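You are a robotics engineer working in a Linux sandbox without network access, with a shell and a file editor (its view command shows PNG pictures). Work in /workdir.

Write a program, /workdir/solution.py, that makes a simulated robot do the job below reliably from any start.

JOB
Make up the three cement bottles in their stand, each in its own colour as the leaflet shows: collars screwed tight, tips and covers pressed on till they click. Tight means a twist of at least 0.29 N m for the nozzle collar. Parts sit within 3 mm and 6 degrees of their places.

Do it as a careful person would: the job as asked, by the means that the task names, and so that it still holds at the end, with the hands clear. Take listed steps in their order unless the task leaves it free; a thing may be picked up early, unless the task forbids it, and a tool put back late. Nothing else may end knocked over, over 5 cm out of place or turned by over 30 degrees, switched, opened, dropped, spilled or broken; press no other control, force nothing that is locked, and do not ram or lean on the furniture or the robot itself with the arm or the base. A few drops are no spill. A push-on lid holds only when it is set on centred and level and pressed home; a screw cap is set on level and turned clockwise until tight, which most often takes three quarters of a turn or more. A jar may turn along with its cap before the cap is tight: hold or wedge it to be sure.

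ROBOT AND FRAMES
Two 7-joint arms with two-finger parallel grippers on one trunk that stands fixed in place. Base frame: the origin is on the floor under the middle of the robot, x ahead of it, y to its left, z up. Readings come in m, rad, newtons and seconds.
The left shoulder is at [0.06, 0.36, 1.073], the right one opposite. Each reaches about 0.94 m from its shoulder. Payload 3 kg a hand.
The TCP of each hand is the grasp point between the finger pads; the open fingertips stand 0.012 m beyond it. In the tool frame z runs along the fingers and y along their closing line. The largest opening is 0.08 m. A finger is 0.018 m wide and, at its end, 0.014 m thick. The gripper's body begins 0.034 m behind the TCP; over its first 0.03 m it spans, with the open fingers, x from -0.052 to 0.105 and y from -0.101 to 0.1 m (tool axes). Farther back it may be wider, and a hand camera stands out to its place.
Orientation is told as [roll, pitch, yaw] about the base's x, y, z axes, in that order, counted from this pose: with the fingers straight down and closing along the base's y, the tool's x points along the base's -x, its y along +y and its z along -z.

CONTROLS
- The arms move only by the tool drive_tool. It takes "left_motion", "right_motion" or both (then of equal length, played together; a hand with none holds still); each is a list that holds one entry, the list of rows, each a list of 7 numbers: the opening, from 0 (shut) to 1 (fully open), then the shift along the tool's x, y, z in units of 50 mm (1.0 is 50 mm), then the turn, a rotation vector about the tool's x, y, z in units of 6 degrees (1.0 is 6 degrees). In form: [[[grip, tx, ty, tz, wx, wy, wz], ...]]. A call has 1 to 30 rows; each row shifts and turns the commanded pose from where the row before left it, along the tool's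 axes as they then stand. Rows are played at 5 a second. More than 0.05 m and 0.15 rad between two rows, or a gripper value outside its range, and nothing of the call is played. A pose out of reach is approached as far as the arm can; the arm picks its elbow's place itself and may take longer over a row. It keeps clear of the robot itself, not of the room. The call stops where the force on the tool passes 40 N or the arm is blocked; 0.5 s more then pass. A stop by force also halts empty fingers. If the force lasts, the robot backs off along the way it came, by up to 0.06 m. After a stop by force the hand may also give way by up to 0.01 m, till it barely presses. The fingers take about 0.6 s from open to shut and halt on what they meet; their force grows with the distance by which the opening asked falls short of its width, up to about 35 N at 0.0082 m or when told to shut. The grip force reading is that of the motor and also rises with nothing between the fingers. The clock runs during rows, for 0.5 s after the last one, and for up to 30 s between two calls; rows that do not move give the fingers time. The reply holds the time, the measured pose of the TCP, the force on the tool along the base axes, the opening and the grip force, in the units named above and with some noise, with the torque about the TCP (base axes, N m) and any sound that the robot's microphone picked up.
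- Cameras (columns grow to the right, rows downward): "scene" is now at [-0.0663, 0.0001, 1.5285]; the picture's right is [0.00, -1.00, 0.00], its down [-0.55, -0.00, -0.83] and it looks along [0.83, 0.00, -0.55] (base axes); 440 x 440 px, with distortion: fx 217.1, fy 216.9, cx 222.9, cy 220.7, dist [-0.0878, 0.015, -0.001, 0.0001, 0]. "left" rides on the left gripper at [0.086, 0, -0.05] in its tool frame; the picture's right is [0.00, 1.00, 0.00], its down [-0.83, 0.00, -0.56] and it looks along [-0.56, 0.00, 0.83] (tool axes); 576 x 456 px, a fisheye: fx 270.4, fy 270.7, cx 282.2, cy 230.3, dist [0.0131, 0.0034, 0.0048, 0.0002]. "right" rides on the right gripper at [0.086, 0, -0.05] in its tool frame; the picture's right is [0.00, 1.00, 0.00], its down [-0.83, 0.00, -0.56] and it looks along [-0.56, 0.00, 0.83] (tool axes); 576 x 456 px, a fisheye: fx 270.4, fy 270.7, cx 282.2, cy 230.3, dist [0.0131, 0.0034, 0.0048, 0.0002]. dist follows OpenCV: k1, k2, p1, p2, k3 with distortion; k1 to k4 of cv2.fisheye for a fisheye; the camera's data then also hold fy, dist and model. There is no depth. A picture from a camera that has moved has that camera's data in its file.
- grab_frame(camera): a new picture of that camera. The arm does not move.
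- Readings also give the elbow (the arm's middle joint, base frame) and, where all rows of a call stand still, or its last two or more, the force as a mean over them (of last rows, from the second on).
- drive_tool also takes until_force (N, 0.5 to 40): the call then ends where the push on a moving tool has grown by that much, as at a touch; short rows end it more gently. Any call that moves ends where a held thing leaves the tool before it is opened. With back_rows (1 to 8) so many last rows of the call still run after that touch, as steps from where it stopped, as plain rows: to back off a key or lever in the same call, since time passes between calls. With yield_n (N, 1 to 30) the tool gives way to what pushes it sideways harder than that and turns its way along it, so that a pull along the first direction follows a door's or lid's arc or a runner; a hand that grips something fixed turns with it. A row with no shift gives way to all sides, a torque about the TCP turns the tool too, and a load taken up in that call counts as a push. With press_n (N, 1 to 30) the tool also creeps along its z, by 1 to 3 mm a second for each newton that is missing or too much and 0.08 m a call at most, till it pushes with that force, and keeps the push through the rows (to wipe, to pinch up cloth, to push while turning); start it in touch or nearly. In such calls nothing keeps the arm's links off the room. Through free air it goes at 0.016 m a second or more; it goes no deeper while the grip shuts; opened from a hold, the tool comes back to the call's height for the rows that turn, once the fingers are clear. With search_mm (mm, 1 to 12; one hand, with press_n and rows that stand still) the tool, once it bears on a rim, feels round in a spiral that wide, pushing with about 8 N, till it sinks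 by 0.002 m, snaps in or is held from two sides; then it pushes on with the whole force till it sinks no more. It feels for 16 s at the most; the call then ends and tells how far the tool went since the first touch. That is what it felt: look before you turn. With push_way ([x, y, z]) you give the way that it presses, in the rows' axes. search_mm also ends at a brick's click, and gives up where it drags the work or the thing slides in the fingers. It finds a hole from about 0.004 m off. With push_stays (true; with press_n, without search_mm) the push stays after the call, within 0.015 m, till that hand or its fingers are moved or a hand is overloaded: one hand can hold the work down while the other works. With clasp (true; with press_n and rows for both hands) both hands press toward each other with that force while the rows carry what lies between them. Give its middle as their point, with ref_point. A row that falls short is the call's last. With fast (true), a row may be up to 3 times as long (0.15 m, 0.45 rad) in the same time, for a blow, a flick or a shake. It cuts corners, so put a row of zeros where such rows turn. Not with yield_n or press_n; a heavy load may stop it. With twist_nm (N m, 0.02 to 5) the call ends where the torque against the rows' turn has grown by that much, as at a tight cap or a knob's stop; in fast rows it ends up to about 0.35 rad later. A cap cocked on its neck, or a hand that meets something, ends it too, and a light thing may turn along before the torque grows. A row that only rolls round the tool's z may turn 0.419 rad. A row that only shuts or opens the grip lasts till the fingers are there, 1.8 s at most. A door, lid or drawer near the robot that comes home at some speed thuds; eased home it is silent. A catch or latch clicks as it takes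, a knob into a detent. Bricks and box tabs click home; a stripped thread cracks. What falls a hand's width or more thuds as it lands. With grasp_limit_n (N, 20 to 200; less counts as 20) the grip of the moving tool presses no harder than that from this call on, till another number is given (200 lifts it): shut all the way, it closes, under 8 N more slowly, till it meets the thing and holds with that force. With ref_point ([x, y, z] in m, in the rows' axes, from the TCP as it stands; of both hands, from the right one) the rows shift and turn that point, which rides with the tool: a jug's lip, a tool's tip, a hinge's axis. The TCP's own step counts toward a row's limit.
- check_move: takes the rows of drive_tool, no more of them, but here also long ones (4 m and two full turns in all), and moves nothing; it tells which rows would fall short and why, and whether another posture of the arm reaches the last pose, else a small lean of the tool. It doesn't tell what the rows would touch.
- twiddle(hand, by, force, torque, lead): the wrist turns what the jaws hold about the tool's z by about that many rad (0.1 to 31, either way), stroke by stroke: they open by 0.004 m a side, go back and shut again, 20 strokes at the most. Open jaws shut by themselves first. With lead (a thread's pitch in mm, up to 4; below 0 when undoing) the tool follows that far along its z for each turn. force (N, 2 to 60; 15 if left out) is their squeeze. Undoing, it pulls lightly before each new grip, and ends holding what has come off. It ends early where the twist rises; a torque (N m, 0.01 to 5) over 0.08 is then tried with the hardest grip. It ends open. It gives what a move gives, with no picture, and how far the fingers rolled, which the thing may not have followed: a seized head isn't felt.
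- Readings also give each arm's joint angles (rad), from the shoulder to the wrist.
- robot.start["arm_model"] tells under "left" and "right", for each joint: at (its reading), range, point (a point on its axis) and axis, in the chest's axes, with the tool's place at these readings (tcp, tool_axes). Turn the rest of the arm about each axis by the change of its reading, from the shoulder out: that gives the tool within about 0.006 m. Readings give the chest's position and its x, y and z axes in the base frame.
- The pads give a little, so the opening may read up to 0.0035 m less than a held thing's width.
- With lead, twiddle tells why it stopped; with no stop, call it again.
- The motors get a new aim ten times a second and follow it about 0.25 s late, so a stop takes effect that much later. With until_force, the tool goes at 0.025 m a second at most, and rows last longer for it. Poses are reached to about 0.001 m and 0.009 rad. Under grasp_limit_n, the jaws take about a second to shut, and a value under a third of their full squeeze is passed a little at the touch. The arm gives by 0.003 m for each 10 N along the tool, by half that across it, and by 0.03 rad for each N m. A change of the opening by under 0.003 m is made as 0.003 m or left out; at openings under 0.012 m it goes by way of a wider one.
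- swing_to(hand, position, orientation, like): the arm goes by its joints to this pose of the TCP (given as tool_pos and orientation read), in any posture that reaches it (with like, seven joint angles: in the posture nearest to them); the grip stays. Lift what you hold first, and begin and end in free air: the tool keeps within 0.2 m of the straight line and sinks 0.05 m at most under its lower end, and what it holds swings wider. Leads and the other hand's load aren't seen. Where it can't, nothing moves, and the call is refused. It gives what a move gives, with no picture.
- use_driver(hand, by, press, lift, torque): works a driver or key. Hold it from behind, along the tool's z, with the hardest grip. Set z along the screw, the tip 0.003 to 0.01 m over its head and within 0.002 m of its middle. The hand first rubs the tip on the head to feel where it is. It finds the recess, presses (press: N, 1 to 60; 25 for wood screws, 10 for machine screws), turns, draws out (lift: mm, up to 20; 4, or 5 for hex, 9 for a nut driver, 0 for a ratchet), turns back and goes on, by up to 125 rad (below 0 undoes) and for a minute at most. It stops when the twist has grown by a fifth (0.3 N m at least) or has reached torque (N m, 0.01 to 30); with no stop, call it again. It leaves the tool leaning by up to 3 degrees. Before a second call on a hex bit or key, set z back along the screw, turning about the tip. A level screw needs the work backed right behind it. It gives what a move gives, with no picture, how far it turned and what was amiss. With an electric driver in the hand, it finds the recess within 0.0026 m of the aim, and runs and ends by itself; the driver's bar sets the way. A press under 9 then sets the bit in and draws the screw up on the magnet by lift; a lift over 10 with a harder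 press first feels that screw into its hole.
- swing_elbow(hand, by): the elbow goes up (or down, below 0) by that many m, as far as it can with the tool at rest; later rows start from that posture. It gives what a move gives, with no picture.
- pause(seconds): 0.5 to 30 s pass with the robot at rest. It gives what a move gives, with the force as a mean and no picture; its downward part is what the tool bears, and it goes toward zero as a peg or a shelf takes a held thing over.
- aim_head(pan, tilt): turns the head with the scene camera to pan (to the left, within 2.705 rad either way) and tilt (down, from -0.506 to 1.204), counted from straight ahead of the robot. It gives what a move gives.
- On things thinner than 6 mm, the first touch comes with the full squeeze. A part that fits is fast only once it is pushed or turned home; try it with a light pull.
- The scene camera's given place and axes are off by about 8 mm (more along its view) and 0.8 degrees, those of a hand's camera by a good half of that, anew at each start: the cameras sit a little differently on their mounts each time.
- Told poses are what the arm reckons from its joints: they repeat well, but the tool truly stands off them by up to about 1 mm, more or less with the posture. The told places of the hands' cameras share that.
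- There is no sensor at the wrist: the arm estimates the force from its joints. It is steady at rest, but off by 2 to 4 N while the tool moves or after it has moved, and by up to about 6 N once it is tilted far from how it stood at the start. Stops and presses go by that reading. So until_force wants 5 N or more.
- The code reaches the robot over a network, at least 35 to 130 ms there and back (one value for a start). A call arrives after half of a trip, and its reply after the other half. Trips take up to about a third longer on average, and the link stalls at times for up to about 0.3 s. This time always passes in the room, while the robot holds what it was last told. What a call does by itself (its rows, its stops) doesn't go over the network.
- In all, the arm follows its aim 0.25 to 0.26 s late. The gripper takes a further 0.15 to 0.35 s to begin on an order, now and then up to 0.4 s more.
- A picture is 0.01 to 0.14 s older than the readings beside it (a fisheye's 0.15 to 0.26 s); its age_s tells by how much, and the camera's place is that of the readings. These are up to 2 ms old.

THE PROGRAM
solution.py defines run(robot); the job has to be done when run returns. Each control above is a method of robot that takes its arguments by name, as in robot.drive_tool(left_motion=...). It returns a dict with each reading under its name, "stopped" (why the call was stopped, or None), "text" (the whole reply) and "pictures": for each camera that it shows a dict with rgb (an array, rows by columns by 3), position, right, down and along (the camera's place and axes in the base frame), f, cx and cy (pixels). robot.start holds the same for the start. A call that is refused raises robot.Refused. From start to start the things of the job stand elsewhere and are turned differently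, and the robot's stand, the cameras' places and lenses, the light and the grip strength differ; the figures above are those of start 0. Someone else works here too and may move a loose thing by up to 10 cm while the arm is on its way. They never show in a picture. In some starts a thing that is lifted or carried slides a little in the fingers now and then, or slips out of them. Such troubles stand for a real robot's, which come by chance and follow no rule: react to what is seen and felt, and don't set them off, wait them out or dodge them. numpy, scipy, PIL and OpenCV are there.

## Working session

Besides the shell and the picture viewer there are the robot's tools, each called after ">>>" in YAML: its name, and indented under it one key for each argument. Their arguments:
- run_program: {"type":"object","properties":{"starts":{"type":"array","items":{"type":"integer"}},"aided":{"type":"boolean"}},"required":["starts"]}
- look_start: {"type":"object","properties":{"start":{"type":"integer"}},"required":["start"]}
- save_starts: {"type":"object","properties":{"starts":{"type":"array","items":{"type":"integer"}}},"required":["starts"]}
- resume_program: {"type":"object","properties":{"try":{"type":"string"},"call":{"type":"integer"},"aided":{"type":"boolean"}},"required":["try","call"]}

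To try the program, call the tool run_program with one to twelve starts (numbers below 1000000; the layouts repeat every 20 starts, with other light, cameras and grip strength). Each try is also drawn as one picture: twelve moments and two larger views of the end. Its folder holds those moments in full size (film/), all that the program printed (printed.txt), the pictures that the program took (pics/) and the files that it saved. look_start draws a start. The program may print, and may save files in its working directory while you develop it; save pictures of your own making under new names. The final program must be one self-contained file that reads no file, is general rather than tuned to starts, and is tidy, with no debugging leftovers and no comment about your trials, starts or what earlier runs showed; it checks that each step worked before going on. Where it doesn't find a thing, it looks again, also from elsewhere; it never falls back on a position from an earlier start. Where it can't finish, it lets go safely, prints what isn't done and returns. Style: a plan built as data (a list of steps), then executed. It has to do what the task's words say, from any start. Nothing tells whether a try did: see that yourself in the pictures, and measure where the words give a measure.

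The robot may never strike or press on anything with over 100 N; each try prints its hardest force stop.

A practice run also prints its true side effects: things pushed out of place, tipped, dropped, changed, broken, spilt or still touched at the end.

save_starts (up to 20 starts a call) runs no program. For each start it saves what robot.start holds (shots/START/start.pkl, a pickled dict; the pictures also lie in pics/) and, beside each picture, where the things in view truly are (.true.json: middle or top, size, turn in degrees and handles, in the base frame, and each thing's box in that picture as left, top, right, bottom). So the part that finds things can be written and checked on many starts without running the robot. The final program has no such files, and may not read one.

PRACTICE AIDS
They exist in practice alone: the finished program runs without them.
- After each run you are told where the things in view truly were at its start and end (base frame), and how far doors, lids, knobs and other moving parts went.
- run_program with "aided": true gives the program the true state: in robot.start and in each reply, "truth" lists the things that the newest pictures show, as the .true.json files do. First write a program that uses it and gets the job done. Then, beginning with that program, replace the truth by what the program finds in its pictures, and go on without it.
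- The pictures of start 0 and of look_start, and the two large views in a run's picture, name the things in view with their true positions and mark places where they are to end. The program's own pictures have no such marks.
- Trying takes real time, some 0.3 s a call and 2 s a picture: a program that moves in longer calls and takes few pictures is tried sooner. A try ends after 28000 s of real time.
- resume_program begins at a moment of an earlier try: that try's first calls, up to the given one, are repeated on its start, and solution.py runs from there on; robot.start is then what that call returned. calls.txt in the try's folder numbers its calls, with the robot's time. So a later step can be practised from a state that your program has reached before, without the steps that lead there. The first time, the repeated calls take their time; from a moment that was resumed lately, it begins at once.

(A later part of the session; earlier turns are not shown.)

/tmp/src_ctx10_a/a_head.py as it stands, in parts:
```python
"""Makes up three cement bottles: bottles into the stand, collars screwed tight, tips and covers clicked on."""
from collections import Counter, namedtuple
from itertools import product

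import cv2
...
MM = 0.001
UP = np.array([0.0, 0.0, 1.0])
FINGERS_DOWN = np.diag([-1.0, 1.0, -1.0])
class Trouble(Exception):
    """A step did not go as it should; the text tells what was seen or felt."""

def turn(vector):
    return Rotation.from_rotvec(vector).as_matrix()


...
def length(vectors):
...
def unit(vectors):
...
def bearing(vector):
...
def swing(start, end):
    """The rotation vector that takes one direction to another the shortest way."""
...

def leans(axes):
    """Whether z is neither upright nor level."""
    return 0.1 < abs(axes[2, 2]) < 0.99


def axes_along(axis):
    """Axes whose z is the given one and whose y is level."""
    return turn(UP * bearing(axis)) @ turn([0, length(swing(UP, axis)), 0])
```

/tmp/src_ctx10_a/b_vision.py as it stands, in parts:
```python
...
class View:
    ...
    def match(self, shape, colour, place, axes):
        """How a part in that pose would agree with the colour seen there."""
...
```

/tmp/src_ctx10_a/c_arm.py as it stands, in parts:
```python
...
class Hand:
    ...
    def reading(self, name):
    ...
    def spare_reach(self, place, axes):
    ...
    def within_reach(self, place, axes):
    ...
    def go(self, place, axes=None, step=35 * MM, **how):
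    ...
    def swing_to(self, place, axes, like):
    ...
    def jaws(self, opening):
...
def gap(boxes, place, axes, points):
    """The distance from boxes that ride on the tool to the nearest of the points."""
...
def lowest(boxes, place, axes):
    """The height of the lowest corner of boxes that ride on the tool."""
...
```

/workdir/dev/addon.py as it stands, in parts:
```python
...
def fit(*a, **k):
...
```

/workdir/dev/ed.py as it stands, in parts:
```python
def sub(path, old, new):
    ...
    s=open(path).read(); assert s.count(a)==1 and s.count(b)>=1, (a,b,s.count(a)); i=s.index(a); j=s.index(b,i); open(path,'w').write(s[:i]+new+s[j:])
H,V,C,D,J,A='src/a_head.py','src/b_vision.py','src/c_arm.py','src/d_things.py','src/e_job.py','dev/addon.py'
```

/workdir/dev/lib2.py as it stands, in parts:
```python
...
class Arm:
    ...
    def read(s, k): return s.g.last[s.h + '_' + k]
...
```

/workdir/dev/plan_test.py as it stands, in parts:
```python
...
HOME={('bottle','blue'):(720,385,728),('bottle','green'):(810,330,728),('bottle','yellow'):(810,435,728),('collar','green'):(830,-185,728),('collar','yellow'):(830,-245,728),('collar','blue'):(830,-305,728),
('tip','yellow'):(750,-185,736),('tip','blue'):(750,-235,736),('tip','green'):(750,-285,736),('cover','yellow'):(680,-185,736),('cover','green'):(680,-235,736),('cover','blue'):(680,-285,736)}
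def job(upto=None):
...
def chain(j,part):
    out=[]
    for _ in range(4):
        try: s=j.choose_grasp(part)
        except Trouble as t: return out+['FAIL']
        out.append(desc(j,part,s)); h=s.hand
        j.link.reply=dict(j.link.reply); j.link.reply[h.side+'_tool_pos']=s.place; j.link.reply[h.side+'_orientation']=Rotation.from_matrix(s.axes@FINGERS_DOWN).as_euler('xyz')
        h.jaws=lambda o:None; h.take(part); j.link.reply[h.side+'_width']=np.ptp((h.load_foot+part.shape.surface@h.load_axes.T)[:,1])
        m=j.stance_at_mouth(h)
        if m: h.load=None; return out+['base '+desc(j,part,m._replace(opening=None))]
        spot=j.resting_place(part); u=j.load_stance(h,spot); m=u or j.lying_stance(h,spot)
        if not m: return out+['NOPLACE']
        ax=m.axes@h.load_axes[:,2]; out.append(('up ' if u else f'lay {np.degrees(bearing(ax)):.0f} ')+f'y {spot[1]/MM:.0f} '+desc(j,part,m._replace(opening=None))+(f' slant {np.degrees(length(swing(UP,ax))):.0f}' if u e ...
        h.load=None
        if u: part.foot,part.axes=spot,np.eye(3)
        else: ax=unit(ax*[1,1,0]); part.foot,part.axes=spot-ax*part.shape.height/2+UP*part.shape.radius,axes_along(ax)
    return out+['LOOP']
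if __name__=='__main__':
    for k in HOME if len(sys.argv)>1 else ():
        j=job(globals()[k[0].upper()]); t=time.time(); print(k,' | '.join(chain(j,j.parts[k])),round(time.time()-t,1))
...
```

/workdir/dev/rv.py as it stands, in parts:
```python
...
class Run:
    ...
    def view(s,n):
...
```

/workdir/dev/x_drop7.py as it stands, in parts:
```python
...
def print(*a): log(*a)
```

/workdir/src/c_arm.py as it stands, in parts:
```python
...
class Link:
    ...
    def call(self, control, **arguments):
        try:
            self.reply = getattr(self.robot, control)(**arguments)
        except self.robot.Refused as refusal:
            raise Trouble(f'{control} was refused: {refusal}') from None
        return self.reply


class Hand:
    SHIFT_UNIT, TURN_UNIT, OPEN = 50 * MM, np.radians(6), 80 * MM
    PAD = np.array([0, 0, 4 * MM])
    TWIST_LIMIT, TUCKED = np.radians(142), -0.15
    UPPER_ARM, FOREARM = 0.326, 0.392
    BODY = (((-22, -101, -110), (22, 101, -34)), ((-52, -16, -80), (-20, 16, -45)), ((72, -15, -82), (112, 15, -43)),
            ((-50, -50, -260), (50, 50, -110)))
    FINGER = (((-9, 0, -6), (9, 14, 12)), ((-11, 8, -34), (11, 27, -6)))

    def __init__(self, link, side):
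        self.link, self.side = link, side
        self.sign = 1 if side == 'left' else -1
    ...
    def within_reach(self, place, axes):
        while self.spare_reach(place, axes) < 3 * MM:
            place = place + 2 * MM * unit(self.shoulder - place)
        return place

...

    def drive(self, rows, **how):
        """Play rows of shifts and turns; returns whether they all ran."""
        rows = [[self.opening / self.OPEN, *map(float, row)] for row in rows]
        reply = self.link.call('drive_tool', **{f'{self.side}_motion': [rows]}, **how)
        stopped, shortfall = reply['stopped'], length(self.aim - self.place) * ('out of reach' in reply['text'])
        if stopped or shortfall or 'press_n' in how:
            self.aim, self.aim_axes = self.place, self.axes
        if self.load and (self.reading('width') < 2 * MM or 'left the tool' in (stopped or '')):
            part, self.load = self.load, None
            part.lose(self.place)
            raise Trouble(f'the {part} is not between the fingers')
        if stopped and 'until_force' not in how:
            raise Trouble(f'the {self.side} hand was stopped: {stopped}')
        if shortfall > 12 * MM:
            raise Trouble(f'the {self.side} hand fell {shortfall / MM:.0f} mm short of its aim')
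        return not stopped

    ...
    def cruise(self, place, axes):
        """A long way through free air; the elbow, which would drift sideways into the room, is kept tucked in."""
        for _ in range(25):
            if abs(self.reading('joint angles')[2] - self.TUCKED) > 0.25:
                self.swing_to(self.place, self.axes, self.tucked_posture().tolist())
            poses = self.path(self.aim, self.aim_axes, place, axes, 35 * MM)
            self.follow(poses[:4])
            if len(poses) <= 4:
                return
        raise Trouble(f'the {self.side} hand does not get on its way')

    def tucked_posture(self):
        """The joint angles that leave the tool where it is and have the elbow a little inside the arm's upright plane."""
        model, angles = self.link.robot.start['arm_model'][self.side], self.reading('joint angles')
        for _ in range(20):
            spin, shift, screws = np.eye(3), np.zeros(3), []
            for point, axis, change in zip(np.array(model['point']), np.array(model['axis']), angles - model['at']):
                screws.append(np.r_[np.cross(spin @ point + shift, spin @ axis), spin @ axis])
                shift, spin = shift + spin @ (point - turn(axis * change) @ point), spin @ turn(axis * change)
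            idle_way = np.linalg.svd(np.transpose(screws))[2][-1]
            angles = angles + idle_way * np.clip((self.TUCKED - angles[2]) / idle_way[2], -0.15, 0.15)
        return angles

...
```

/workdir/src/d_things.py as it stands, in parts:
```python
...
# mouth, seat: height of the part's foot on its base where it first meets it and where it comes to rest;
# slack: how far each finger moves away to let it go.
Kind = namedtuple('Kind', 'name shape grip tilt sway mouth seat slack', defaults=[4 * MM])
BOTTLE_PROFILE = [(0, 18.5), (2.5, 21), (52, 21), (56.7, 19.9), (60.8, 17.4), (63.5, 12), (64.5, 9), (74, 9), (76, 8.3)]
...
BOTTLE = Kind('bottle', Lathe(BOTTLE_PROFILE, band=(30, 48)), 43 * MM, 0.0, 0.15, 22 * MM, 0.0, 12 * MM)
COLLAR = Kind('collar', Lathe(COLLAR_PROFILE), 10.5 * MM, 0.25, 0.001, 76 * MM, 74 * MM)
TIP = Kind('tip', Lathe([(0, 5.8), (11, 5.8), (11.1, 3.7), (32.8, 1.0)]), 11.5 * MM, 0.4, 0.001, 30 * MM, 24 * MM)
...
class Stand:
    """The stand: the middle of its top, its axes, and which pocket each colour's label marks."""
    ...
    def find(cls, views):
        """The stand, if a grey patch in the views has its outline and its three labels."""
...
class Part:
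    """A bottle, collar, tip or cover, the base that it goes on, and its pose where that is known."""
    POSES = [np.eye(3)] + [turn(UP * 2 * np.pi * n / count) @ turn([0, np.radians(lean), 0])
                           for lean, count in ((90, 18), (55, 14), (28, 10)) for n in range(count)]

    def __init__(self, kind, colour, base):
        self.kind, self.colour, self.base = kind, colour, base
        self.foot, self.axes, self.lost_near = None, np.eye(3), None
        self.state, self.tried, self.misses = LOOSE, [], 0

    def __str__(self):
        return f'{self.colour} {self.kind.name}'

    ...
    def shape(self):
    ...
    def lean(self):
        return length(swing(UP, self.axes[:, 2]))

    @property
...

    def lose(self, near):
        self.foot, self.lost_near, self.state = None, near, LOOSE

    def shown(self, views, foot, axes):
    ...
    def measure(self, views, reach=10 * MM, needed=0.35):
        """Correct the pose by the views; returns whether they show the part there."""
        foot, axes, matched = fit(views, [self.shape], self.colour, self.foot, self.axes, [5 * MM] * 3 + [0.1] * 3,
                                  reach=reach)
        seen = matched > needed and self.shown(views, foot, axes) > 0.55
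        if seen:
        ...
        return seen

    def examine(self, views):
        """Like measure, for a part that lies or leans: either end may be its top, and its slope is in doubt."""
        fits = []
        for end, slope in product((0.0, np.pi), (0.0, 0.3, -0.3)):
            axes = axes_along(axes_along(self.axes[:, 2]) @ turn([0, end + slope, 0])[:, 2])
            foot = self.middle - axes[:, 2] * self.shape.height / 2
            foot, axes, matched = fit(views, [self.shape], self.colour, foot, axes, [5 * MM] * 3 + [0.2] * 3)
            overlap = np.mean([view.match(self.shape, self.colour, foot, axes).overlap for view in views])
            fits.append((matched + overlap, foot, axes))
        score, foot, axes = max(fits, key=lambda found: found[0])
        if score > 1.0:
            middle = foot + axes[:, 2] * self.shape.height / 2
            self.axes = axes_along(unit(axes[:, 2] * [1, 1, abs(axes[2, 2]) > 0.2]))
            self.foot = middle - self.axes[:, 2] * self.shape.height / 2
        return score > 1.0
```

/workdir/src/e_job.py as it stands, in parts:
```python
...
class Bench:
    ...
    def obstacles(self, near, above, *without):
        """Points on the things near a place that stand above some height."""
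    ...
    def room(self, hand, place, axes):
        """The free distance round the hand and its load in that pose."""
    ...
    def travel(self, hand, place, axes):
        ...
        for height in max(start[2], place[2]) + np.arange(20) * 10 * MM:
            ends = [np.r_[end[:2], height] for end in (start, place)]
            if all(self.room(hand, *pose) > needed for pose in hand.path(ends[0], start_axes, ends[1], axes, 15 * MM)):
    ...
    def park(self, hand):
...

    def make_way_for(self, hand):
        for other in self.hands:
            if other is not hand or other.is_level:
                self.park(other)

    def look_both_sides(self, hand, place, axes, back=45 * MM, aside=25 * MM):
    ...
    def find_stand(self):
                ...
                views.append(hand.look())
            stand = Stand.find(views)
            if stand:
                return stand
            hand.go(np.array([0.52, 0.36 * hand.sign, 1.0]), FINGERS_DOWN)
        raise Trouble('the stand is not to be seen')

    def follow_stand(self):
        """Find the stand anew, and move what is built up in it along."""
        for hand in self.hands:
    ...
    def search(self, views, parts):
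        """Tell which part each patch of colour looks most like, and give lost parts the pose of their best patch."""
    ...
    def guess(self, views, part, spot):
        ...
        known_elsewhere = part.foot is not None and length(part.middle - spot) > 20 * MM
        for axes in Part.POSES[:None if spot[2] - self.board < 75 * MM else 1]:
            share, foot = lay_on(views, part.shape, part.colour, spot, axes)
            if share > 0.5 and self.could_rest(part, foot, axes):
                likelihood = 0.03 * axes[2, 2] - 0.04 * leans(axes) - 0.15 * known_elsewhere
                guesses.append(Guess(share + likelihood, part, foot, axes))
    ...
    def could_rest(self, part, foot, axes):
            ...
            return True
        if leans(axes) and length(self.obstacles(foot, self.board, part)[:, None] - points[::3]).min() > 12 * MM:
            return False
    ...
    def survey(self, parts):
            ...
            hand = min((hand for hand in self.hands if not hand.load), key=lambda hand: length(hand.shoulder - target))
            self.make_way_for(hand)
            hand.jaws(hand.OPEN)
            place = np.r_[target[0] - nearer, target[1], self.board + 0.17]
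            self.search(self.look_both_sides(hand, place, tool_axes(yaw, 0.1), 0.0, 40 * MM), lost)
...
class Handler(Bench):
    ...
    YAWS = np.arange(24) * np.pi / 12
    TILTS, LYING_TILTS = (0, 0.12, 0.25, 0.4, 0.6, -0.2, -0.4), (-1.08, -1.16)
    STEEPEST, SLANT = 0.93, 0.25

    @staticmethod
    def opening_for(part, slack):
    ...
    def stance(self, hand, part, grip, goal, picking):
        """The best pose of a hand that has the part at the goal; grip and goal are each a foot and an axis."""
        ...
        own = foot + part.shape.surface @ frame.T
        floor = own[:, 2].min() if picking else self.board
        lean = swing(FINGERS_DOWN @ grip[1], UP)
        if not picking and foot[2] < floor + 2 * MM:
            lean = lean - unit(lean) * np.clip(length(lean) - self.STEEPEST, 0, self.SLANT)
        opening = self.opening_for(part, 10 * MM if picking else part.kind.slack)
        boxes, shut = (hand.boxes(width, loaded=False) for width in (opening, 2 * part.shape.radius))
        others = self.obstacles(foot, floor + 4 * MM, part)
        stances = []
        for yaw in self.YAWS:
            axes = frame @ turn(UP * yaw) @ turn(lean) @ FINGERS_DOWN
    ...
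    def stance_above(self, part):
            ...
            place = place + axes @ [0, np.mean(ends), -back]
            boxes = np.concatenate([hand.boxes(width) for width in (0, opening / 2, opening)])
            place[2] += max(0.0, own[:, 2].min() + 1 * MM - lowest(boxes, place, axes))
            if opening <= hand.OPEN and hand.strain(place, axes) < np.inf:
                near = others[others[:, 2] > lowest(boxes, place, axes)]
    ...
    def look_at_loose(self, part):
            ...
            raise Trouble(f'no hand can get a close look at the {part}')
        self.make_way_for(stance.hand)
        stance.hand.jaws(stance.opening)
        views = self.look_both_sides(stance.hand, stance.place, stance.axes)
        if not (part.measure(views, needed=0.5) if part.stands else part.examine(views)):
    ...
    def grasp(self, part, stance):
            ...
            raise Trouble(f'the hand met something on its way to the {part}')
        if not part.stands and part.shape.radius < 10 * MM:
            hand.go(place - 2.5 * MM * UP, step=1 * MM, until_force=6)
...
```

```bash
cd /workdir && n=$(grep -B3 "clear: the left hand was stopped" runs/052_start33/log.txt | grep -o "^ *#[0-9]*" | tail -1 | tr -d ' #'); echo $n; awk -v n=$n '{k=substr($1,2)+0} k>=n-22 && k<=n+6' runs/052_start33/trace.txt | cut -c1-200; echo; awk '{k=substr($1,2)+0} k>=940 && k<=968' runs/052_start35/trace.txt | cut -c1-200; echo; awk '{k=substr($1,2)+0} k>=912 && k<=919' runs/052_start30/trace.txt | cut -c1-200;  awk '{k=substr($1,2)+0} k>=786 && k<=793' runs/052_start34/trace.txt | cut -c1-200
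```

```text
1116
#1094 t 1583.2  left rows 9 at [600, 190, 999] yaw 0 lean [0, 0] w 3.9 q [0.33, 0.13, -0.02, 2.09, 0.0, 0.91, 0.31] elbow [0.18, 0.32, 1.38] F [0.9 1.2 1.2] 
#1097 t 1585.7  left rows 3 at [601, 90, 1000] yaw 0 lean [0, 0] w 3.9 q [0.42, 0.24, 0.04, 1.94, -0.02, 0.96, 0.48] elbow [0.2, 0.29, 1.36] F [ 1.5  0.7 -0.1] 
#1100 t 1593.3  left rows 9 at [520, 359, 1000] yaw 0 lean [0, 0] w 3.9 q [0.17, -0.17, -0.17, 2.46, -0.04, 0.85, 0.03] elbow [0.09, 0.37, 1.4] F [ 1.4 -1.6  1.7] 
#1101 t 1594.5  left rows 3 at [600, 390, 1000] yaw 0 lean [0, 0] w 3.9 q [0.14, 0.06, -0.2, 2.19, 0.01, 0.89, -0.06] elbow [0.16, 0.36, 1.38] F [-0.1 -1.1 -0.2] 
#1104 t 1597.1  left rows 3 at [601, 290, 1000] yaw 0 lean [0, 0] w 3.9 q [0.24, 0.07, -0.11, 2.17, 0.0, 0.89, 0.13] elbow [0.16, 0.34, 1.38] F [ 0.4  1.1 -0.2] 
#1107 t 1604.2  left rows 4 at [520, 359, 1000] yaw 0 lean [0, 0] w 3.9 q [0.17, -0.17, -0.17, 2.46, -0.04, 0.85, 0.03] elbow [0.09, 0.37, 1.4] F [ 1.4 -0.7  0.6] 
#1108 t 1606.8  right rows 6 at [600, -192, 1001] yaw -0 lean [0, 0] w 46.0 q [0.47, 0.13, -0.17, 2.1, 0.04, 0.92, 0.28] elbow [0.18, -0.32, 1.38] F [-0.7  1.4  1.1] 
#1111 t 1609.4  right rows 3 at [600, -91, 1000] yaw -0 lean [0, 0] w 46.0 q [0.55, 0.23, -0.1, 1.95, 0.03, 0.96, 0.44] elbow [0.2, -0.29, 1.36] F [-0.2 -0.1  1.8] 
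#1114 t 1613.3  left rows 4 at [568, 236, 1000] yaw -12 lean [0, 0] w 3.9 q [0.28, 0.01, -0.04, 2.25, 0.0, 0.88, 0.03] elbow [0.14, 0.34, 1.39] F [-0.3 -0.1  1.1] 
#1115 t 1614.7  left rows 4 at [617, 113, 1000] yaw -24 lean [0, 0] w 3.9 q [0.37, 0.25, 0.05, 1.93, -0.02, 0.96, 0.01] elbow [0.21, 0.3, 1.36] F [ 0.7  0.5 -0.1] 
#1116 t 1616.6  left rows 2 at [641, 78, 997] yaw -31 lean [-2, 0] w 3.9 q [-0.07, 0.41, 0.58, 1.79, -0.22, 1.0, 0.04] elbow [0.25, 0.33, 1.34] F [ 0.4 -1.2 -0.1] stopped in row 2 (left hand): the for

#940 t 1170.7  right rows 1 at [746, -300, 783] yaw 75 lean [22, -6] w 31.6 q [0.03, 0.81, 0.01, 1.67, 0.65, 0.65, -1.79] elbow [0.35, -0.35, 1.23] F [ 0.9  1.6 -0.3] 
#943 t 1174.4  right rows 9 at [750, -286, 753] yaw 75 lean [22, -6] w 31.6 q [0.04, 0.88, 0.02, 1.62, 0.65, 0.62, -1.79] elbow [0.36, -0.35, 1.21] F [-0.3 -0.1 -0.2] 
#944 t 1175.1  right rows 1 at [750, -287, 752] yaw 75 lean [22, -6] w 31.6 q [0.04, 0.89, 0.02, 1.62, 0.65, 0.62, -1.79] elbow [0.36, -0.35, 1.21] F [ 0.3  0.5 -1.2] 
#945 t 1176.4  right rows 1 at [750, -287, 752] yaw 75 lean [22, -6] w 10.9 q [0.04, 0.89, 0.02, 1.62, 0.65, 0.62, -1.79] elbow [0.36, -0.35, 1.21] F [ 0.4  0.4 -1.2] 
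#946 t 1178.2  right rows 6 at [750, -287, 782] yaw 75 lean [22, -6] w 10.9 q [0.04, 0.82, 0.02, 1.65, 0.63, 0.65, -1.76] elbow [0.35, -0.35, 1.23] F [ 1.8  2.  -2.2] 
#947 t 1180.1  right rows 6 at [749, -287, 882] yaw 75 lean [22, -6] w 10.9 q [0.08, 0.62, -0.04, 1.7, 0.58, 0.78, -1.68] elbow [0.31, -0.34, 1.28] F [ 1.   1.7 -2.8] 
#948 t 1181.4  right rows 4 at [739, -156, 883] yaw 57 lean [18, -11] w 10.9 q [0.34, 0.62, -0.08, 1.76, 0.55, 0.56, -1.16] elbow [0.3, -0.28, 1.28] F [ 1.9  1.3 -0.9] 
#949 t 1183.5  right rows 4 at [728, -24, 884] yaw 39 lean [14, -16] w 10.9 q [0.67, 0.71, -0.23, 1.66, 0.48, 0.46, -0.56] elbow [0.28, -0.21, 1.26] F [ 0.1  0.6 -2.4] 
#950 t 1184.6  right rows 2 at [722, 44, 884] yaw 30 lean [11, -19] w 10.9 q [0.83, 0.8, -0.33, 1.54, 0.44, 0.48, -0.24] elbow [0.27, -0.17, 1.24] F [-0.4 -0.4  0. ] 
#951 t 1187.1  right rows 6 at [722, 33, 902] yaw 30 lean [11, -19] w 24.0 q [0.85, 0.76, -0.36, 1.57, 0.46, 0.5, -0.26] elbow [0.26, -0.17, 1.25] F [ 1.1  1.1 -2. ] 
#952 t 1188.1  right rows 2 at [722, 34, 941] yaw 30 lean [11, -19] w 24.0 q [0.86, 0.7, -0.39, 1.57, 0.43, 0.56, -0.24] elbow [0.25, -0.18, 1.27] F [ 1.2  1.8 -1.3] 
#953 t 1189.2  right rows 1 at [722, 34, 942] yaw 30 lean [11, -19] w 0.0 q [0.86, 0.7, -0.39, 1.57, 0.42, 0.56, -0.24] elbow [0.25, -0.18, 1.27] F [ 0.4  1.1 -1.3] 
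#954 t 1190.2  right rows 1 at [722, 34, 942] yaw 30 lean [11, -19] w 10.0 q [0.86, 0.7, -0.39, 1.57, 0.42, 0.56, -0.24] elbow [0.25, -0.18, 1.27] F [ 0.4  1.1 -1.2] 
#955 t 1191.3  right rows 2 at [722, 34, 966] yaw 30 lean [11, -19] w 10.0 q [0.87, 0.66, -0.4, 1.56, 0.4, 0.6, -0.22] elbow [0.25, -0.19, 1.28] F [ 1.6  2.1 -3. ] 
#956 t 1192.7 [0.67, 0.62, -0.15, 1.57, 0.15, 0.56, -0.08] right rows 0 at [722, 34, 966] yaw 30 lean [11, -19] w 10.0 q [0.65, 0.62, -0.14, 1.57, 0.13, 0.57, -0.06] elbow [0.27, -0.22, 1.28] F [ 0.8 
#957 t 1194.0  right rows 4 at [660, -86, 966] yaw 21 lean [8, -13] w 10.0 q [0.59, 0.34, -0.17, 1.98, 0.16, 0.56, -0.06] elbow [0.22, -0.27, 1.34] F [ 2.   2.3 -1.2] 
#958 t 1195.3  right rows 4 at [598, -206, 967] yaw 11 lean [5, -7] w 10.0 q [0.52, 0.12, -0.25, 2.26, 0.12, 0.63, -0.02] elbow [0.17, -0.32, 1.38] F [ 2.2  3.  -1.7] 
#959 t 1196.7  right rows 4 at [536, -327, 967] yaw 2 lean [1, -1] w 10.0 q [0.4, -0.07, -0.34, 2.45, -0.01, 0.73, 0.03] elbow [0.12, -0.36, 1.39] F [2.5 1.  0. ] 
#960 t 1197.4  right rows 1 at [520, -357, 967] yaw 0 lean [0, 0] w 10.0 q [0.37, -0.11, -0.36, 2.48, -0.05, 0.77, 0.04] elbow [0.11, -0.37, 1.4] F [ 1.4  2.2 -1. ] 
#961 t 1199.0  left rows 1 at [520, 464, 967] yaw 0 lean [0, 0] w 80.1 q [-0.04, -0.08, -0.19, 2.46, -0.02, 0.76, -0.21] elbow [0.12, 0.38, 1.39] F [-0.4  1.   0.6] 
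#962 t 1201.2  left rows 4 at [548, 334, 967] yaw 0 lean [0, -2] w 80.1 q [0.09, -0.04, -0.04, 2.42, -0.0, 0.72, 0.06] elbow [0.13, 0.36, 1.39] F [-0.3  2.3  0.8] 
#963 t 1202.6  left rows 4 at [575, 205, 967] yaw 0 lean [0, -4] w 80.1 q [0.21, 0.08, 0.09, 2.28, -0.04, 0.72, 0.33] elbow [0.16, 0.33, 1.38] F [-0.7  1.1  1.4] 
#964 t 1203.9  left rows 4 at [603, 75, 967] yaw 0 lean [0, -6] w 80.1 q [0.35, 0.27, 0.15, 2.02, -0.13, 0.77, 0.58] elbow [0.21, 0.29, 1.35] F [-0.7  2.   0.9] 
#965 t 1205.3  left rows 4 at [603, 74, 898] yaw 0 lean [0, -6] w 80.1 q [0.36, 0.39, 0.13, 2.05, -0.16, 0.62, 0.61] elbow [0.24, 0.28, 1.33] F [-1.1  0.9  1.8] 
#968 t 1207.9 [0.64, 0.39, -0.15, 2.05, 0.02, 0.61, 0.49] left rows 0 at [603, 76, 897] yaw 0 lean [0, -6] w 80.1 q [0.62, 0.39, -0.14, 2.05, 0.01, 0.61, 0.49] elbow [0.22, 0.25, 1.33] F [-0.7  0.5  1

#912 t 1294.3  right rows 9 at [721, -113, 740] yaw 90 lean [0, 0] w 32.4 q [0.32, 0.96, 0.04, 1.48, -0.06, 0.7, -1.18] elbow [0.35, -0.26, 1.19] F [ 1.8 -0.4  0.7] 
#913 t 1295.1  right rows 1 at [722, -113, 740] yaw 90 lean [0, 0] w 32.4 q [0.32, 0.96, 0.05, 1.47, -0.06, 0.71, -1.18] elbow [0.35, -0.26, 1.19] F [ 1.3 -1.   2.7] 
#914 t 1295.8  right rows 1 at [721, -113, 740] yaw 90 lean [0, 0] w 32.1 q [0.32, 0.96, 0.05, 1.48, -0.06, 0.7, -1.18] elbow [0.35, -0.26, 1.19] F [3.1 0.9 3.5] 
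#915 t 1296.6  right rows 1 at [721, -113, 740] yaw 90 lean [0, 0] w 32.4 q [0.32, 0.96, 0.05, 1.47, -0.06, 0.71, -1.18] elbow [0.35, -0.26, 1.19] F [1.3 0.4 5.8] 
#916 t 1297.4  right rows 1 at [721, -113, 740] yaw 90 lean [0, 0] w 32.4 q [0.32, 0.96, 0.05, 1.48, -0.06, 0.71, -1.18] elbow [0.35, -0.26, 1.19] F [1.7 2.1 5.1] 
#917 t 1298.1  right rows 1 at [721, -113, 740] yaw 90 lean [0, 0] w 32.4 q [0.32, 0.96, 0.04, 1.48, -0.06, 0.7, -1.18] elbow [0.35, -0.26, 1.19] F [2.4 3.3 6.6] 
#918 t 1299.1  right rows 1 at [722, -114, 740] yaw 90 lean [0, 0] w 26.2 q [0.32, 0.96, 0.04, 1.47, -0.06, 0.71, -1.18] elbow [0.35, -0.26, 1.19] F [ 1.6 -0.9  1.3] stopped in row 1 (right hand): the
#919 t 1300.6  right rows 5 at [721, -114, 775] yaw 90 lean [0, 0] w 26.2 q [0.31, 0.89, 0.05, 1.51, -0.06, 0.74, -1.18] elbow [0.34, -0.26, 1.21] F [1.1 1.  0.3] 
#786 t 1019.7  right rows 2 at [744, -12, 823] yaw 10 lean [0, 0] w 79.9 q [0.52, 1.02, -0.08, 1.12, 0.08, 1.0, 0.26] elbow [0.33, -0.21, 1.17] F [2.8 2.4 0. ] 
#789 t 1033.0  right rows 1 at [745, -13, 824] yaw 10 lean [0, 0] w 25.7 q [0.52, 1.02, -0.08, 1.13, 0.08, 1.0, 0.26] elbow [0.33, -0.21, 1.17] F [ 4.4 -0.5  0.8] 
#790 t 1034.4  right rows 4 at [747, -6, 825] yaw 39 lean [-1, 0] w 24.4 q [0.48, 1.04, 0.0, 1.08, -0.02, 1.02, -0.19] elbow [0.34, -0.22, 1.16] F [ 4.7 -9.9  2.7] 
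#791 t 1036.1  right rows 4 at [747, 2, 825] yaw 61 lean [0, 0] w 20.1 q [0.44, 1.06, 0.07, 1.05, -0.08, 1.04, -0.54] elbow [0.34, -0.22, 1.16] F [ 2.1 -3.3  2. ] stopped in row 4 (right hand): the he
#792 t 1037.7  right rows 5 at [747, 3, 860] yaw 61 lean [0, 0] w 23.1 q [0.44, 1.01, 0.07, 1.05, -0.08, 1.09, -0.54] elbow [0.34, -0.22, 1.17] F [ 3.1  1.9 -0.3] 
#793 t 1039.7  right rows 6 at [747, 2, 966] yaw 61 lean [0, 0] w 23.1 q [0.44, 0.89, 0.08, 0.98, -0.08, 1.27, -0.55] elbow [0.33, -0.23, 1.21] F [ 3.5 -0.4 -1.1] 
```

```bash
cd /workdir && grep -A14 "DROP green tip" runs/052_start35/log.txt | cut -c1-150; n=$(grep -B3 "fell 115 mm" runs/052_start35/log.txt | grep -o "^ *#[0-9]*" | tail -1 | tr -d ' #'); awk -v n=$n '{k=substr($1,2)+0} k>=n-3 && k<=n+32' runs/052_start35/trace.txt | cut -c1-175 | grep right
```

```text
DROP green tip at [-31.7  -7.9  30.2]
fetch green tip: the green tip is not between the fingers
== #953 t=1189 real 1793 cpu 190: back off
== #954 t=1190 real 1794 cpu 190: fetch green tip
   #971 search cpu 0.6
      not found green tip [([0.75, -0.235, 0.752], 0, -90.0), ([0.724, 0.043, 0.772], 0, -135.0), ([0.75, -0.185, 0.752], 0, -90.0)]
   #984 search cpu 0.6
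      not found green tip [([0.75, -0.235, 0.752], 0, -90.0), ([0.724, 0.043, 0.772], 0, -135.0), ([0.75, -0.185, 0.752], 0, -90.0)]
   #995 search cpu 0.5
      not found green tip [([0.75, -0.235, 0.752], 0, -90.0), ([0.724, 0.043, 0.772], 0, -135.0), ([0.75, -0.185, 0.752], 0, -90.0)]
   #1007 search cpu 0.6
      not found green tip [([0.75, -0.235, 0.752], 0, -90.0), ([0.724, 0.043, 0.772], 0, -135.0), ([0.75, -0.185, 0.752], 0, -90.0)]
   #1020 search cpu 0.3
      not found green tip [([0.75, -0.235, 0.752], 0, -90.0), ([0.724, 0.043, 0.772], 0, -135.0), ([0.75, -0.185, 0.752], 0, -90.0)]
   #1027 search cpu 0.6
#1080 t 1360.2  right rows 1 at [719, 97, 859] yaw 90 lean [0, 0] w 79.7 q [0.61, 1.2, -0.02, 0.7, 0.02, 1.24, -0.97] elbow [0.33, -0.17, 1.11] F [-0.3  2.9 -1.8] 
#1081 t 1361.0  right rows 1 at [720, 97, 841] yaw 90 lean [0, 0] w 79.7 q [0.61, 1.23, -0.02, 0.68, 0.02, 1.23, -0.97] elbow [0.33, -0.17, 1.1] F [ 0.3  1.5 -1.1] 
#1084 t 1365.1  right rows 7 at [719, 96, 966] yaw 90 lean [0, 0] w 79.7 q [0.61, 1.18, -0.01, 0.46, 0.01, 1.49, -0.97] elbow [0.33, -0.18, 1.12] F [ 0.7  1.1 -1.8] 
#1085 t 1366.1  right rows 4 at [714, 81, 967] yaw 87 lean [0, 0] w 79.7 q [0.6, 1.37, -0.05, 0.1, 0.06, 1.67, -0.92] elbow [0.33, -0.18, 1.05] F [1.  0.8 0.2] 
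#1086 t 1367.0  right rows 4 at [714, 80, 967] yaw 87 lean [0, 0] w 79.7 q [0.6, 1.37, -0.05, 0.1, 0.06, 1.67, -0.92] elbow [0.33, -0.18, 1.05] F [ 0.7  0.9 -0.2] 
#1087 t 1367.8  right rows 4 at [714, 79, 967] yaw 86 lean [0, 0] w 79.7 q [0.59, 1.38, -0.05, 0.09, 0.06, 1.67, -0.92] elbow [0.33, -0.18, 1.05] F [0.9 0.9 0.2] 
#1088 t 1368.6  right rows 4 at [713, 79, 967] yaw 86 lean [0, 1] w 79.7 q [0.59, 1.37, -0.05, 0.1, 0.06, 1.67, -0.91] elbow [0.33, -0.18, 1.06] F [ 1.8  2.4 -1.2] 
#1089 t 1369.4  right rows 4 at [713, 78, 967] yaw 86 lean [0, 1] w 79.7 q [0.59, 1.37, -0.08, 0.1, 0.09, 1.68, -0.92] elbow [0.33, -0.18, 1.06] F [ 2.2  1.8 -2.1] 
#1090 t 1372.0  right rows 1 at [713, 78, 967] yaw 86 lean [0, 1] w 32.3 q [0.59, 1.37, -0.08, 0.1, 0.09, 1.68, -0.92] elbow [0.33, -0.18, 1.06] F [ 2.3  1.7 -2.1] 
#1091 t 1372.8  right rows 4 at [715, 75, 968] yaw 85 lean [0, 1] w 32.3 q [0.59, 1.37, -0.08, 0.1, 0.09, 1.68, -0.91] elbow [0.34, -0.18, 1.06] F [-0.5  0.6 -2.2] 
#1092 t 1374.8  right rows 4 at [716, 73, 968] yaw 85 lean [0, 1] w 32.3 q [0.59, 1.37, -0.12, 0.1, 0.12, 1.68, -0.92] elbow [0.34, -0.19, 1.06] F [-0.9  1.7 -1.8] 
#1093 t 1376.9  right rows 4 at [717, 72, 969] yaw 85 lean [0, 1] w 32.3 q [0.59, 1.37, -0.2, 0.1, 0.21, 1.68, -0.92] elbow [0.34, -0.19, 1.06] F [ 0.7  1.2 -0.4] 
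#1094 t 1377.7  right rows 4 at [717, 71, 969] yaw 85 lean [0, 1] w 32.3 q [0.59, 1.36, -0.2, 0.12, 0.21, 1.68, -0.92] elbow [0.34, -0.19, 1.06] F [-0.1  1.4 -0.6] 
#1095 t 1378.5  right rows 4 at [718, 69, 969] yaw 85 lean [0, 1] w 32.3 q [0.59, 1.36, -0.2, 0.12, 0.21, 1.68, -0.92] elbow [0.34, -0.19, 1.06] F [ 0.1  2.  -0.9] 
#1096 t 1379.5  right rows 4 at [718, 69, 969] yaw 85 lean [0, 1] w 32.3 q [0.59, 1.37, -0.27, 0.11, 0.28, 1.69, -0.91] elbow [0.34, -0.2, 1.06] F [-0.1  2.4 -1.4] 
```

```bash
cd /workdir && python3 - <<'E'
import re,glob
for d in sorted(glob.glob('runs/045_*')+glob.glob('runs/05[12]_*')):
    L=[(float(m.group(1).split(',')[3]),l) for l in open(d+'/trace.txt') if (m:=re.search(r' q \[([^]]*)\]',l))]
    L.sort(key=lambda x:x[0]); print(d,L[0][0],L[0][1][:75].strip(), sum(q<0.7 for q,_ in L))
E
```

```text
runs/045_start21 0.51 #193 t 223.2  left rows 7 at [772, -2, 966] yaw -45 lean [0, 0] w 66.1 q [0 2
runs/045_start24 0.56 #197 t 222.6  left rows 7 at [773, -2, 966] yaw -45 lean [0, 0] w 66.4 q [0 3
runs/045_start25 0.69 #523 t 622.8  left rows 1 at [764, -23, 863] yaw 67 lean [0, 0] w 40.0 q [0 1
runs/045_start30 0.49 #192 t 210.6  left rows 7 at [771, -3, 965] yaw -45 lean [1, 0] w 66.4 q [0 4
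runs/045_start33 0.66 #212 t 238.9  right rows 2 at [855, -325, 787] yaw 90 lean [23, 0] w 46.0 q 2
runs/045_start37 0.58 #199 t 236.6  left rows 7 at [773, -2, 967] yaw -45 lean [0, 0] w 65.7 q [0 3
runs/051_start26 0.71 #922 t 1084.3  left rows 3 at [758, -20, 966] yaw 31 lean [0, 0] w 33.8 q [ 0
runs/051_start27 0.47 #179 t 214.5  left rows 3 at [758, -29, 967] yaw -30 lean [0, 0] w 9.9 q [0 9
runs/051_start28 0.46 #236 t 279.0  left rows 7 at [771, -3, 966] yaw -45 lean [0, 0] w 66.6 q [0 3
runs/051_start29 0.5 #334 t 401.0  left rows 7 at [773, -1, 966] yaw -45 lean [0, 0] w 66.4 q [0 2
runs/052_start30 0.54 #1176 t 1676.4  left rows 4 at [786, -20, 966] yaw -0 lean [0, -6] w 79.9 q 2
runs/052_start31 0.48 #992 t 1332.4  right rows 4 at [834, -83, 969] yaw -0 lean [0, -6] w 80.1 q 19
runs/052_start32 0.4 #347 t 444.2  right rows 7 at [669, 160, 967] yaw 90 lean [0, 0] w 80.0 q [ 8
runs/052_start33 0.68 #185 t 215.7  left rows 1 at [772, -1, 837] yaw -45 lean [1, 1] w 65.5 q [0 1
runs/052_start34 0.4 #510 t 648.8  left rows 7 at [778, 6, 966] yaw -90 lean [0, 0] w 79.9 q [0. 14
runs/052_start35 0.09 #1087 t 1367.8  right rows 4 at [714, 79, 967] yaw 86 lean [0, 0] w 79.7 q 26
```

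```bash
cd /workdir && python3 - <<'E'
exec(open('dev/ed.py').read())
# head
s=open(A).read() if 'A' in globals() else None
sub('src/a_head.py','from collections import Counter, namedtuple\n','from collections import Counter, namedtuple\nfrom contextlib import suppress\n')
sub('src/a_head.py','''def turn(vector):''','''class Refusal(Trouble):
    """The robot would not take a call, and nothing moved."""


def turn(vector):''')
sub('src/a_head.py','''def leans(axes):
    """Whether z is neither upright nor level."""
    return 0.1 < abs(axes[2, 2]) < 0.99


def axes_along(axis):
    """Axes whose z is the given one and whose y is level."""
    return turn(UP * bearing(axis)) @ turn([0, length(swing(UP, axis)), 0])
''','''def lean_of(axis):
    return length(swing(UP, axis))


def leaning(way, lean):
    """Axes whose z leans by an angle toward a bearing, and whose y is level."""
    return turn(UP * way) @ turn([0, lean, 0])


def axes_along(axis):
    return leaning(bearing(axis), lean_of(axis))
''')
# arm
sub(C,"raise Trouble(f'{control} was refused","raise Refusal(f'{control} was refused")
sub(C,"while self.spare_reach(place, axes) < 3 * MM:","while self.spare_reach(place, axes) < 5 * MM:")
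sub(C,'''        """A long way through free air; the elbow, which would drift sideways into the room, is kept tucked in."""
        for _ in range(25):
            if abs(self.reading('joint angles')[2] - self.TUCKED) > 0.25:
                self.swing_to(self.place, self.axes, self.tucked_posture().tolist())
''','''        """A long way through free air, with an eye on the elbow."""
        for _ in range(25):
            with suppress(Refusal):
                self.mend_posture()
''')
sub(C,'''    def tucked_posture(self):''','''    def mend_posture(self):
        """Bend an elbow that has locked straight, and tuck in one that has drifted sideways into the room."""
        angles = self.reading('joint angles')
        if angles[3] < self.LOCKED:
            angles[3] = 1.2
            self.swing_to(self.place + 60 * MM * unit(self.shoulder - self.place), self.axes, angles.tolist())
        elif abs(angles[2] - self.TUCKED) > 0.25:
            self.swing_to(self.place, self.axes, self.tucked_posture().tolist())

    def tucked_posture(self):''')
sub(C,"TWIST_LIMIT, TUCKED = np.radians(142), -0.15","TWIST_LIMIT, TUCKED, LOCKED = np.radians(142), -0.15, 0.35")
sub(C,'''    def drive(self, rows, **how):''','''    def sweep(self, *openings):
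        """The boxes that the empty hand fills while its fingers move between these openings."""
        return np.concatenate([self.boxes(width, False) for width in np.linspace(min(openings), max(openings), 4)])

    def drive(self, rows, **how):''')
# things
sub(D,'''# slack: how far each finger moves away to let it go.
Kind = namedtuple('Kind', 'name shape grip tilt sway mouth seat slack', defaults=[4 * MM])''','''# slack: how far each finger moves away to let it go; rest: its lean when it has fallen over;
# slant: the lean from which it drops back on to its foot.
Kind = namedtuple('Kind', 'name shape grip tilt sway mouth seat slack rest slant', defaults=[4 * MM, np.pi / 2, 0.25])''')
sub(D,"0.25, 0.001, 76 * MM, 74 * MM)","0.25, 0.001, 76 * MM, 74 * MM, rest=2.11, slant=0.74)")
sub(D,'''    POSES = [np.eye(3)] + [turn(UP * 2 * np.pi * n / count) @ turn([0, np.radians(lean), 0])
                           for lean, count in ((90, 18), (55, 14), (28, 10)) for n in range(count)]
''','')
sub(D,"        return length(swing(UP, self.axes[:, 2]))\n","        return lean_of(self.axes[:, 2])\n")
sub(D,'''    def lose(self, near):''','''    def poses(self):
        """Axes for the ways that it may stand, lie or lean."""
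        counts = {0.0: 1, np.pi / 2: 18, self.kind.rest: 18, 0.96: 14, 0.49: 10}
        return [leaning(2 * np.pi * n / count, lean) for lean, count in counts.items() for n in range(count)]

    def needs_prop(self, axes):
        return np.abs(lean_of(axes[:, 2]) - np.array([0.0, np.pi / 2, self.kind.rest])).min() > 0.15

    def lose(self, near):''')
sub(D,"seen = matched > needed and self.shown(views, foot, axes) > 0.55","seen = matched > needed and (self.shown(views, foot, axes) > 0.55 or self.kind is BOTTLE and matched > 0.6)")
s=open(D).read()
a=s.index("    def examine(self, views):")
s=s[:a]+'''    def examine(self, views):
        """Like measure, for a part that lies or leans: either end may be its top, and its slope is in doubt."""
        fits, half = [], self.shape.height / 2
        for axis in (self.axes[:, 2], -self.axes[:, 2]):
            for lean in (self.kind.rest, *lean_of(axis) + np.array([0.0, 0.3, -0.3])):
                axes = leaning(bearing(axis), lean)
                foot = self.middle - axes[:, 2] * half
                for reach in (10 * MM, 3 * MM):
                    foot, axes, matched = fit(views, [self.shape], self.colour, foot, axes, [5 * MM] * 3 + [0.2] * 3, reach=reach)
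                overlap = np.mean([view.match(self.shape, self.colour, foot, axes).overlap for view in views])
                fits.append((matched + overlap - 0.05 * self.needs_prop(axes), foot + axes[:, 2] * half, axes))
        score, middle, axes = max(fits, key=lambda found: found[0])
        if score > 1.0:
            lean = lean_of(axes[:, 2])
            self.axes = leaning(bearing(axes[:, 2]), self.kind.rest if abs(lean - self.kind.rest) < 0.27 else lean)
            self.foot = middle - self.axes[:, 2] * half
        return score > 1.0


'''
open(D,'w').write(s)
# job
sub(J,"ends = [np.r_[end[:2], height] for end in (start, place)]","ends = [hand.within_reach(np.r_[end[:2], height], way) for end, way in ((start, start_axes), (place, axes))]")
sub(J,'''    def make_way_for(self, hand):
        for other in self.hands:
            if other is not hand or other.is_level:
                self.park(other)
''','''    def get_ready(self, hand, opening):
        """Get the other hand out of the way, and set the opening where the fingers have room for that."""
        for other in self.hands:
            if other is not hand or other.is_level:
                self.park(other)
        place, boxes = hand.aim, hand.sweep(hand.opening, opening)
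        while gap(boxes, place, hand.aim_axes, self.obstacles(place, self.board)) < 4 * MM:
            place = place + 5 * MM * UP
        if place[2] > hand.aim[2]:
            hand.go(place, step=10 * MM)
        hand.jaws(opening)
''')
sub(J,'''            self.make_way_for(hand)
            hand.jaws(hand.OPEN)
''','''            self.get_ready(hand, hand.OPEN)
''')
sub(J,'''        self.make_way_for(stance.hand)
        stance.hand.jaws(stance.opening)
''','''        self.get_ready(stance.hand, stance.opening)
''')
sub(J,'''        self.make_way_for(hand)
        hand.jaws(opening)
''','''        self.get_ready(hand, opening)
''')
sub(J,'''        self.make_way_for(hand)
        hand.jaws(self.opening_for(collar, 7 * MM))
''','''        self.get_ready(hand, self.opening_for(collar, 7 * MM))
''')
sub(J,'''            stand = Stand.find(views)
            if stand:
                return stand
            hand.go(np.array([0.52, 0.36 * hand.sign, 1.0]), FINGERS_DOWN)
''','''            hand.go(np.array([0.52, 0.36 * hand.sign, 1.0]), FINGERS_DOWN)
            stand = Stand.find(views)
            if stand:
                return stand
''')
sub(J,"for axes in Part.POSES[:None if","for axes in part.poses()[:None if")
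sub(J,"0.04 * leans(axes)","0.04 * part.needs_prop(axes)")
sub(J,"if leans(axes) and length(","if part.needs_prop(axes) and length(")
sub(J,'''    TILTS, LYING_TILTS = (0, 0.12, 0.25, 0.4, 0.6, -0.2, -0.4), (-1.08, -1.16)
    STEEPEST, SLANT = 0.93, 0.25
''','''    TILTS, STEEPEST = (0, 0.12, 0.25, 0.4, 0.6, -0.2, -0.4), 0.93
''')
sub(J,"floor = own[:, 2].min() if picking else self.board","floor = max(own[:, 2].min(), self.board - 1 * MM) if picking else self.board")
sub(J,'''            lean = lean - unit(lean) * np.clip(length(lean) - self.STEEPEST, 0, self.SLANT)
''','''            slant = np.clip(length(lean) - self.STEEPEST, 0, part.kind.slant)
            lean, foot = lean - unit(lean) * slant, foot + UP * part.shape.radius * np.sin(slant)
''')
sub(J,'''        stances = []
        for hand, tilt in product(self.hands, self.TILTS + self.LYING_TILTS * (not part.stands)):''','''        stances, lying_tilts = [], (0.49 - part.lean, 0.41 - part.lean) * (not part.stands)
        for hand, tilt in product(self.hands, self.TILTS + lying_tilts):''')
sub(J,'''            boxes = np.concatenate([hand.boxes(width) for width in (0, opening / 2, opening)])
            place[2] += max(0.0, own[:, 2].min() + 1 * MM - lowest(boxes, place, axes))
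''','''            boxes = hand.sweep(0, opening)
            place[2] += max(0.0, max(own[:, 2].min(), self.board) + 1 * MM - lowest(boxes, place, axes))
''')
sub(J,"if not part.stands and part.shape.radius < 10 * MM:","if not part.stands and part.kind is not BOTTLE:")
E
grep -n "make_way_for\|POSES\|leans(\|swing(UP" src/*.py dev/addon.py | cut -c1-140; sed -i 's/for k in HOME if len/for k in HOME if len/; s/ax=unit(ax\*\[1,1,0\]); part.foot,part.axes=spot-ax\*part.shape.height\/2+UP\*part.shape.radius,axes_along(ax)/ax=leaning(bearing(ax),part.kind.rest)[:,2]; part.foot,part.axes=spot-ax*part.shape.height\/2+UP*(10*MM if part.kind is COLLAR else part.shape.radius),axes_along(ax)/' dev/plan_test.py
cat > /tmp/pt2.py <<'E'
exec(open('/workdir/dev/plan_test.py').read().split("if __name__=='__main__':\n    for k in HOME")[0])
cases=[(('collar','yellow'),(696,-17,738),121,168),(('collar','blue'),(635,55,738),121,150),(('collar','blue'),(635,55,738),121,-150),(('collar','blue'),(800,-240,738),121,30),(('collar','blue'),(800,-240,741),90,120),(('tip','blue'),(635,55,733.8),90,150),(('bottle','blue'),(635,55,749),90,150)]
for k,mid,tilt,d in cases:
    j=job(globals()[k[0].upper()]); p=j.parts[k]; ax=turn(UP*np.radians(d))@turn([0,np.radians(tilt),0])[:,2]
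    p.foot,p.axes=np.array(mid)*MM-ax*p.shape.height/2,axes_along(ax) if tilt else np.eye(3); t=time.time()
    print(k,mid,tilt,d,' | '.join(chain(j,p)),round(time.time()-t,1))
E
python3 /tmp/pt2.py
```

```text
src/a_head.py:50:    return length(swing(UP, axis))
dev/addon.py:19:    return f"err {(mid - t['centre']) / MM} tilt {np.degrees(length(swing(UP, axis))):.1f}/{t['tilt']} yaw {t['yaw']}"
('collar', 'yellow') (696, -17, 738) 121 168 l c 1.41 yaw 0 lean 17 bend 0.39 z 15.5 open 34 askew 0.18 | lay 150 y 55 l c 0.20 yaw -30 lean 0 bend 0.59 z 16.6 | r c 4.13 yaw -30 lean 28 bend 0.39 z 16.4 open 46 askew 0.00 | up y 55 r c 0.26 yaw 135 lean 53 bend 0.41 z 19.7 slant 40 | r c 0.76 yaw 0 lean 14 bend 0.39 z 15.1 open 46 askew 0.00 | base r c 0.61 yaw 0 lean 14 bend 0.62 z 97.1 36.3
('collar', 'blue') (635, 55, 738) 121 150 r c 4.14 yaw -30 lean 28 bend 0.39 z 16.4 open 46 askew 0.00 | up y 55 r c 0.26 yaw 135 lean 53 bend 0.41 z 19.7 slant 40 | l c 0.79 yaw 45 lean 14 bend 0.46 z 15.1 open 46 askew 0.00 | base l c 0.62 yaw 0 lean 14 bend 0.49 z 97.1 2.6
('collar', 'blue') (635, 55, 738) 121 -150 l c 4.39 yaw 30 lean 28 bend 0.18 z 16.4 open 46 askew 0.00 | up y 55 l c 0.32 yaw -120 lean 53 bend 0.48 z 19.7 slant 40 | l c 0.79 yaw 45 lean 14 bend 0.46 z 15.1 open 46 askew 0.00 | base l c 0.62 yaw 0 lean 14 bend 0.49 z 97.1 2.4
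('collar', 'blue') (800, -240, 738) 121 30 r c 0.05 yaw 30 lean 0 bend 0.84 z 15.5 open 32 askew 0.00 | lay 120 y 55 r c 1.66 yaw 120 lean 0 bend 0.72 z 16.1 | r c 4.19 yaw -60 lean 28 bend 0.76 z 16.4 open 46 askew 0.00 | up y 55 r c 0.26 yaw 135 lean 53 bend 0.41 z 19.7 slant 40 | l c 0.79 yaw 45 lean 14 bend 0.46 z 15.1 open 46 askew 0.00 | base l c 0.62 yaw 0 lean 14 bend 0.49 z 97.1 8.5
('collar', 'blue') (800, -240, 741) 90 120 r c 0.89 yaw 30 lean 0 bend 0.84 z 15.3 open 37 askew 1.00 | lay 150 y 55 r c 0.23 yaw 60 lean 0 bend 0.71 z 16.3 | r c 4.13 yaw -30 lean 28 bend 0.39 z 16.4 open 46 askew 0.00 | up y 55 r c 0.26 yaw 135 lean 53 bend 0.41 z 19.7 slant 40 | l c 0.79 yaw 45 lean 14 bend 0.46 z 15.1 open 46 askew 0.00 | base l c 0.62 yaw 0 lean 14 bend 0.49 z 97.1 8.5
('tip', 'blue') (635, 55, 733.8) 90 150 r c 3.32 yaw -30 lean 28 bend 0.39 z 16.0 open 32 askew 0.00 | up y 55 r c 0.23 yaw 120 lean 53 bend 0.68 z 16.0 slant 9 | r c 1.09 yaw -30 lean 23 bend 0.45 z 15.8 open 32 askew 0.00 | base r c 0.70 yaw 45 lean 23 bend 0.62 z 117.8 2.5
('bottle', 'blue') (635, 55, 749) 90 150 r c 2.47 yaw -26 lean 32 bend 0.71 z 27.2 open 62 askew 0.00 | up y 55 r c 0.19 yaw -45 lean 53 bend 0.72 z 48.5 slant 9 | l c 0.23 yaw -30 lean 0 bend 0.61 z 47.0 open 62 askew 0.00 | base l c 0.01 yaw -15 lean 0 bend 0.86 z 75.0 2.3
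```

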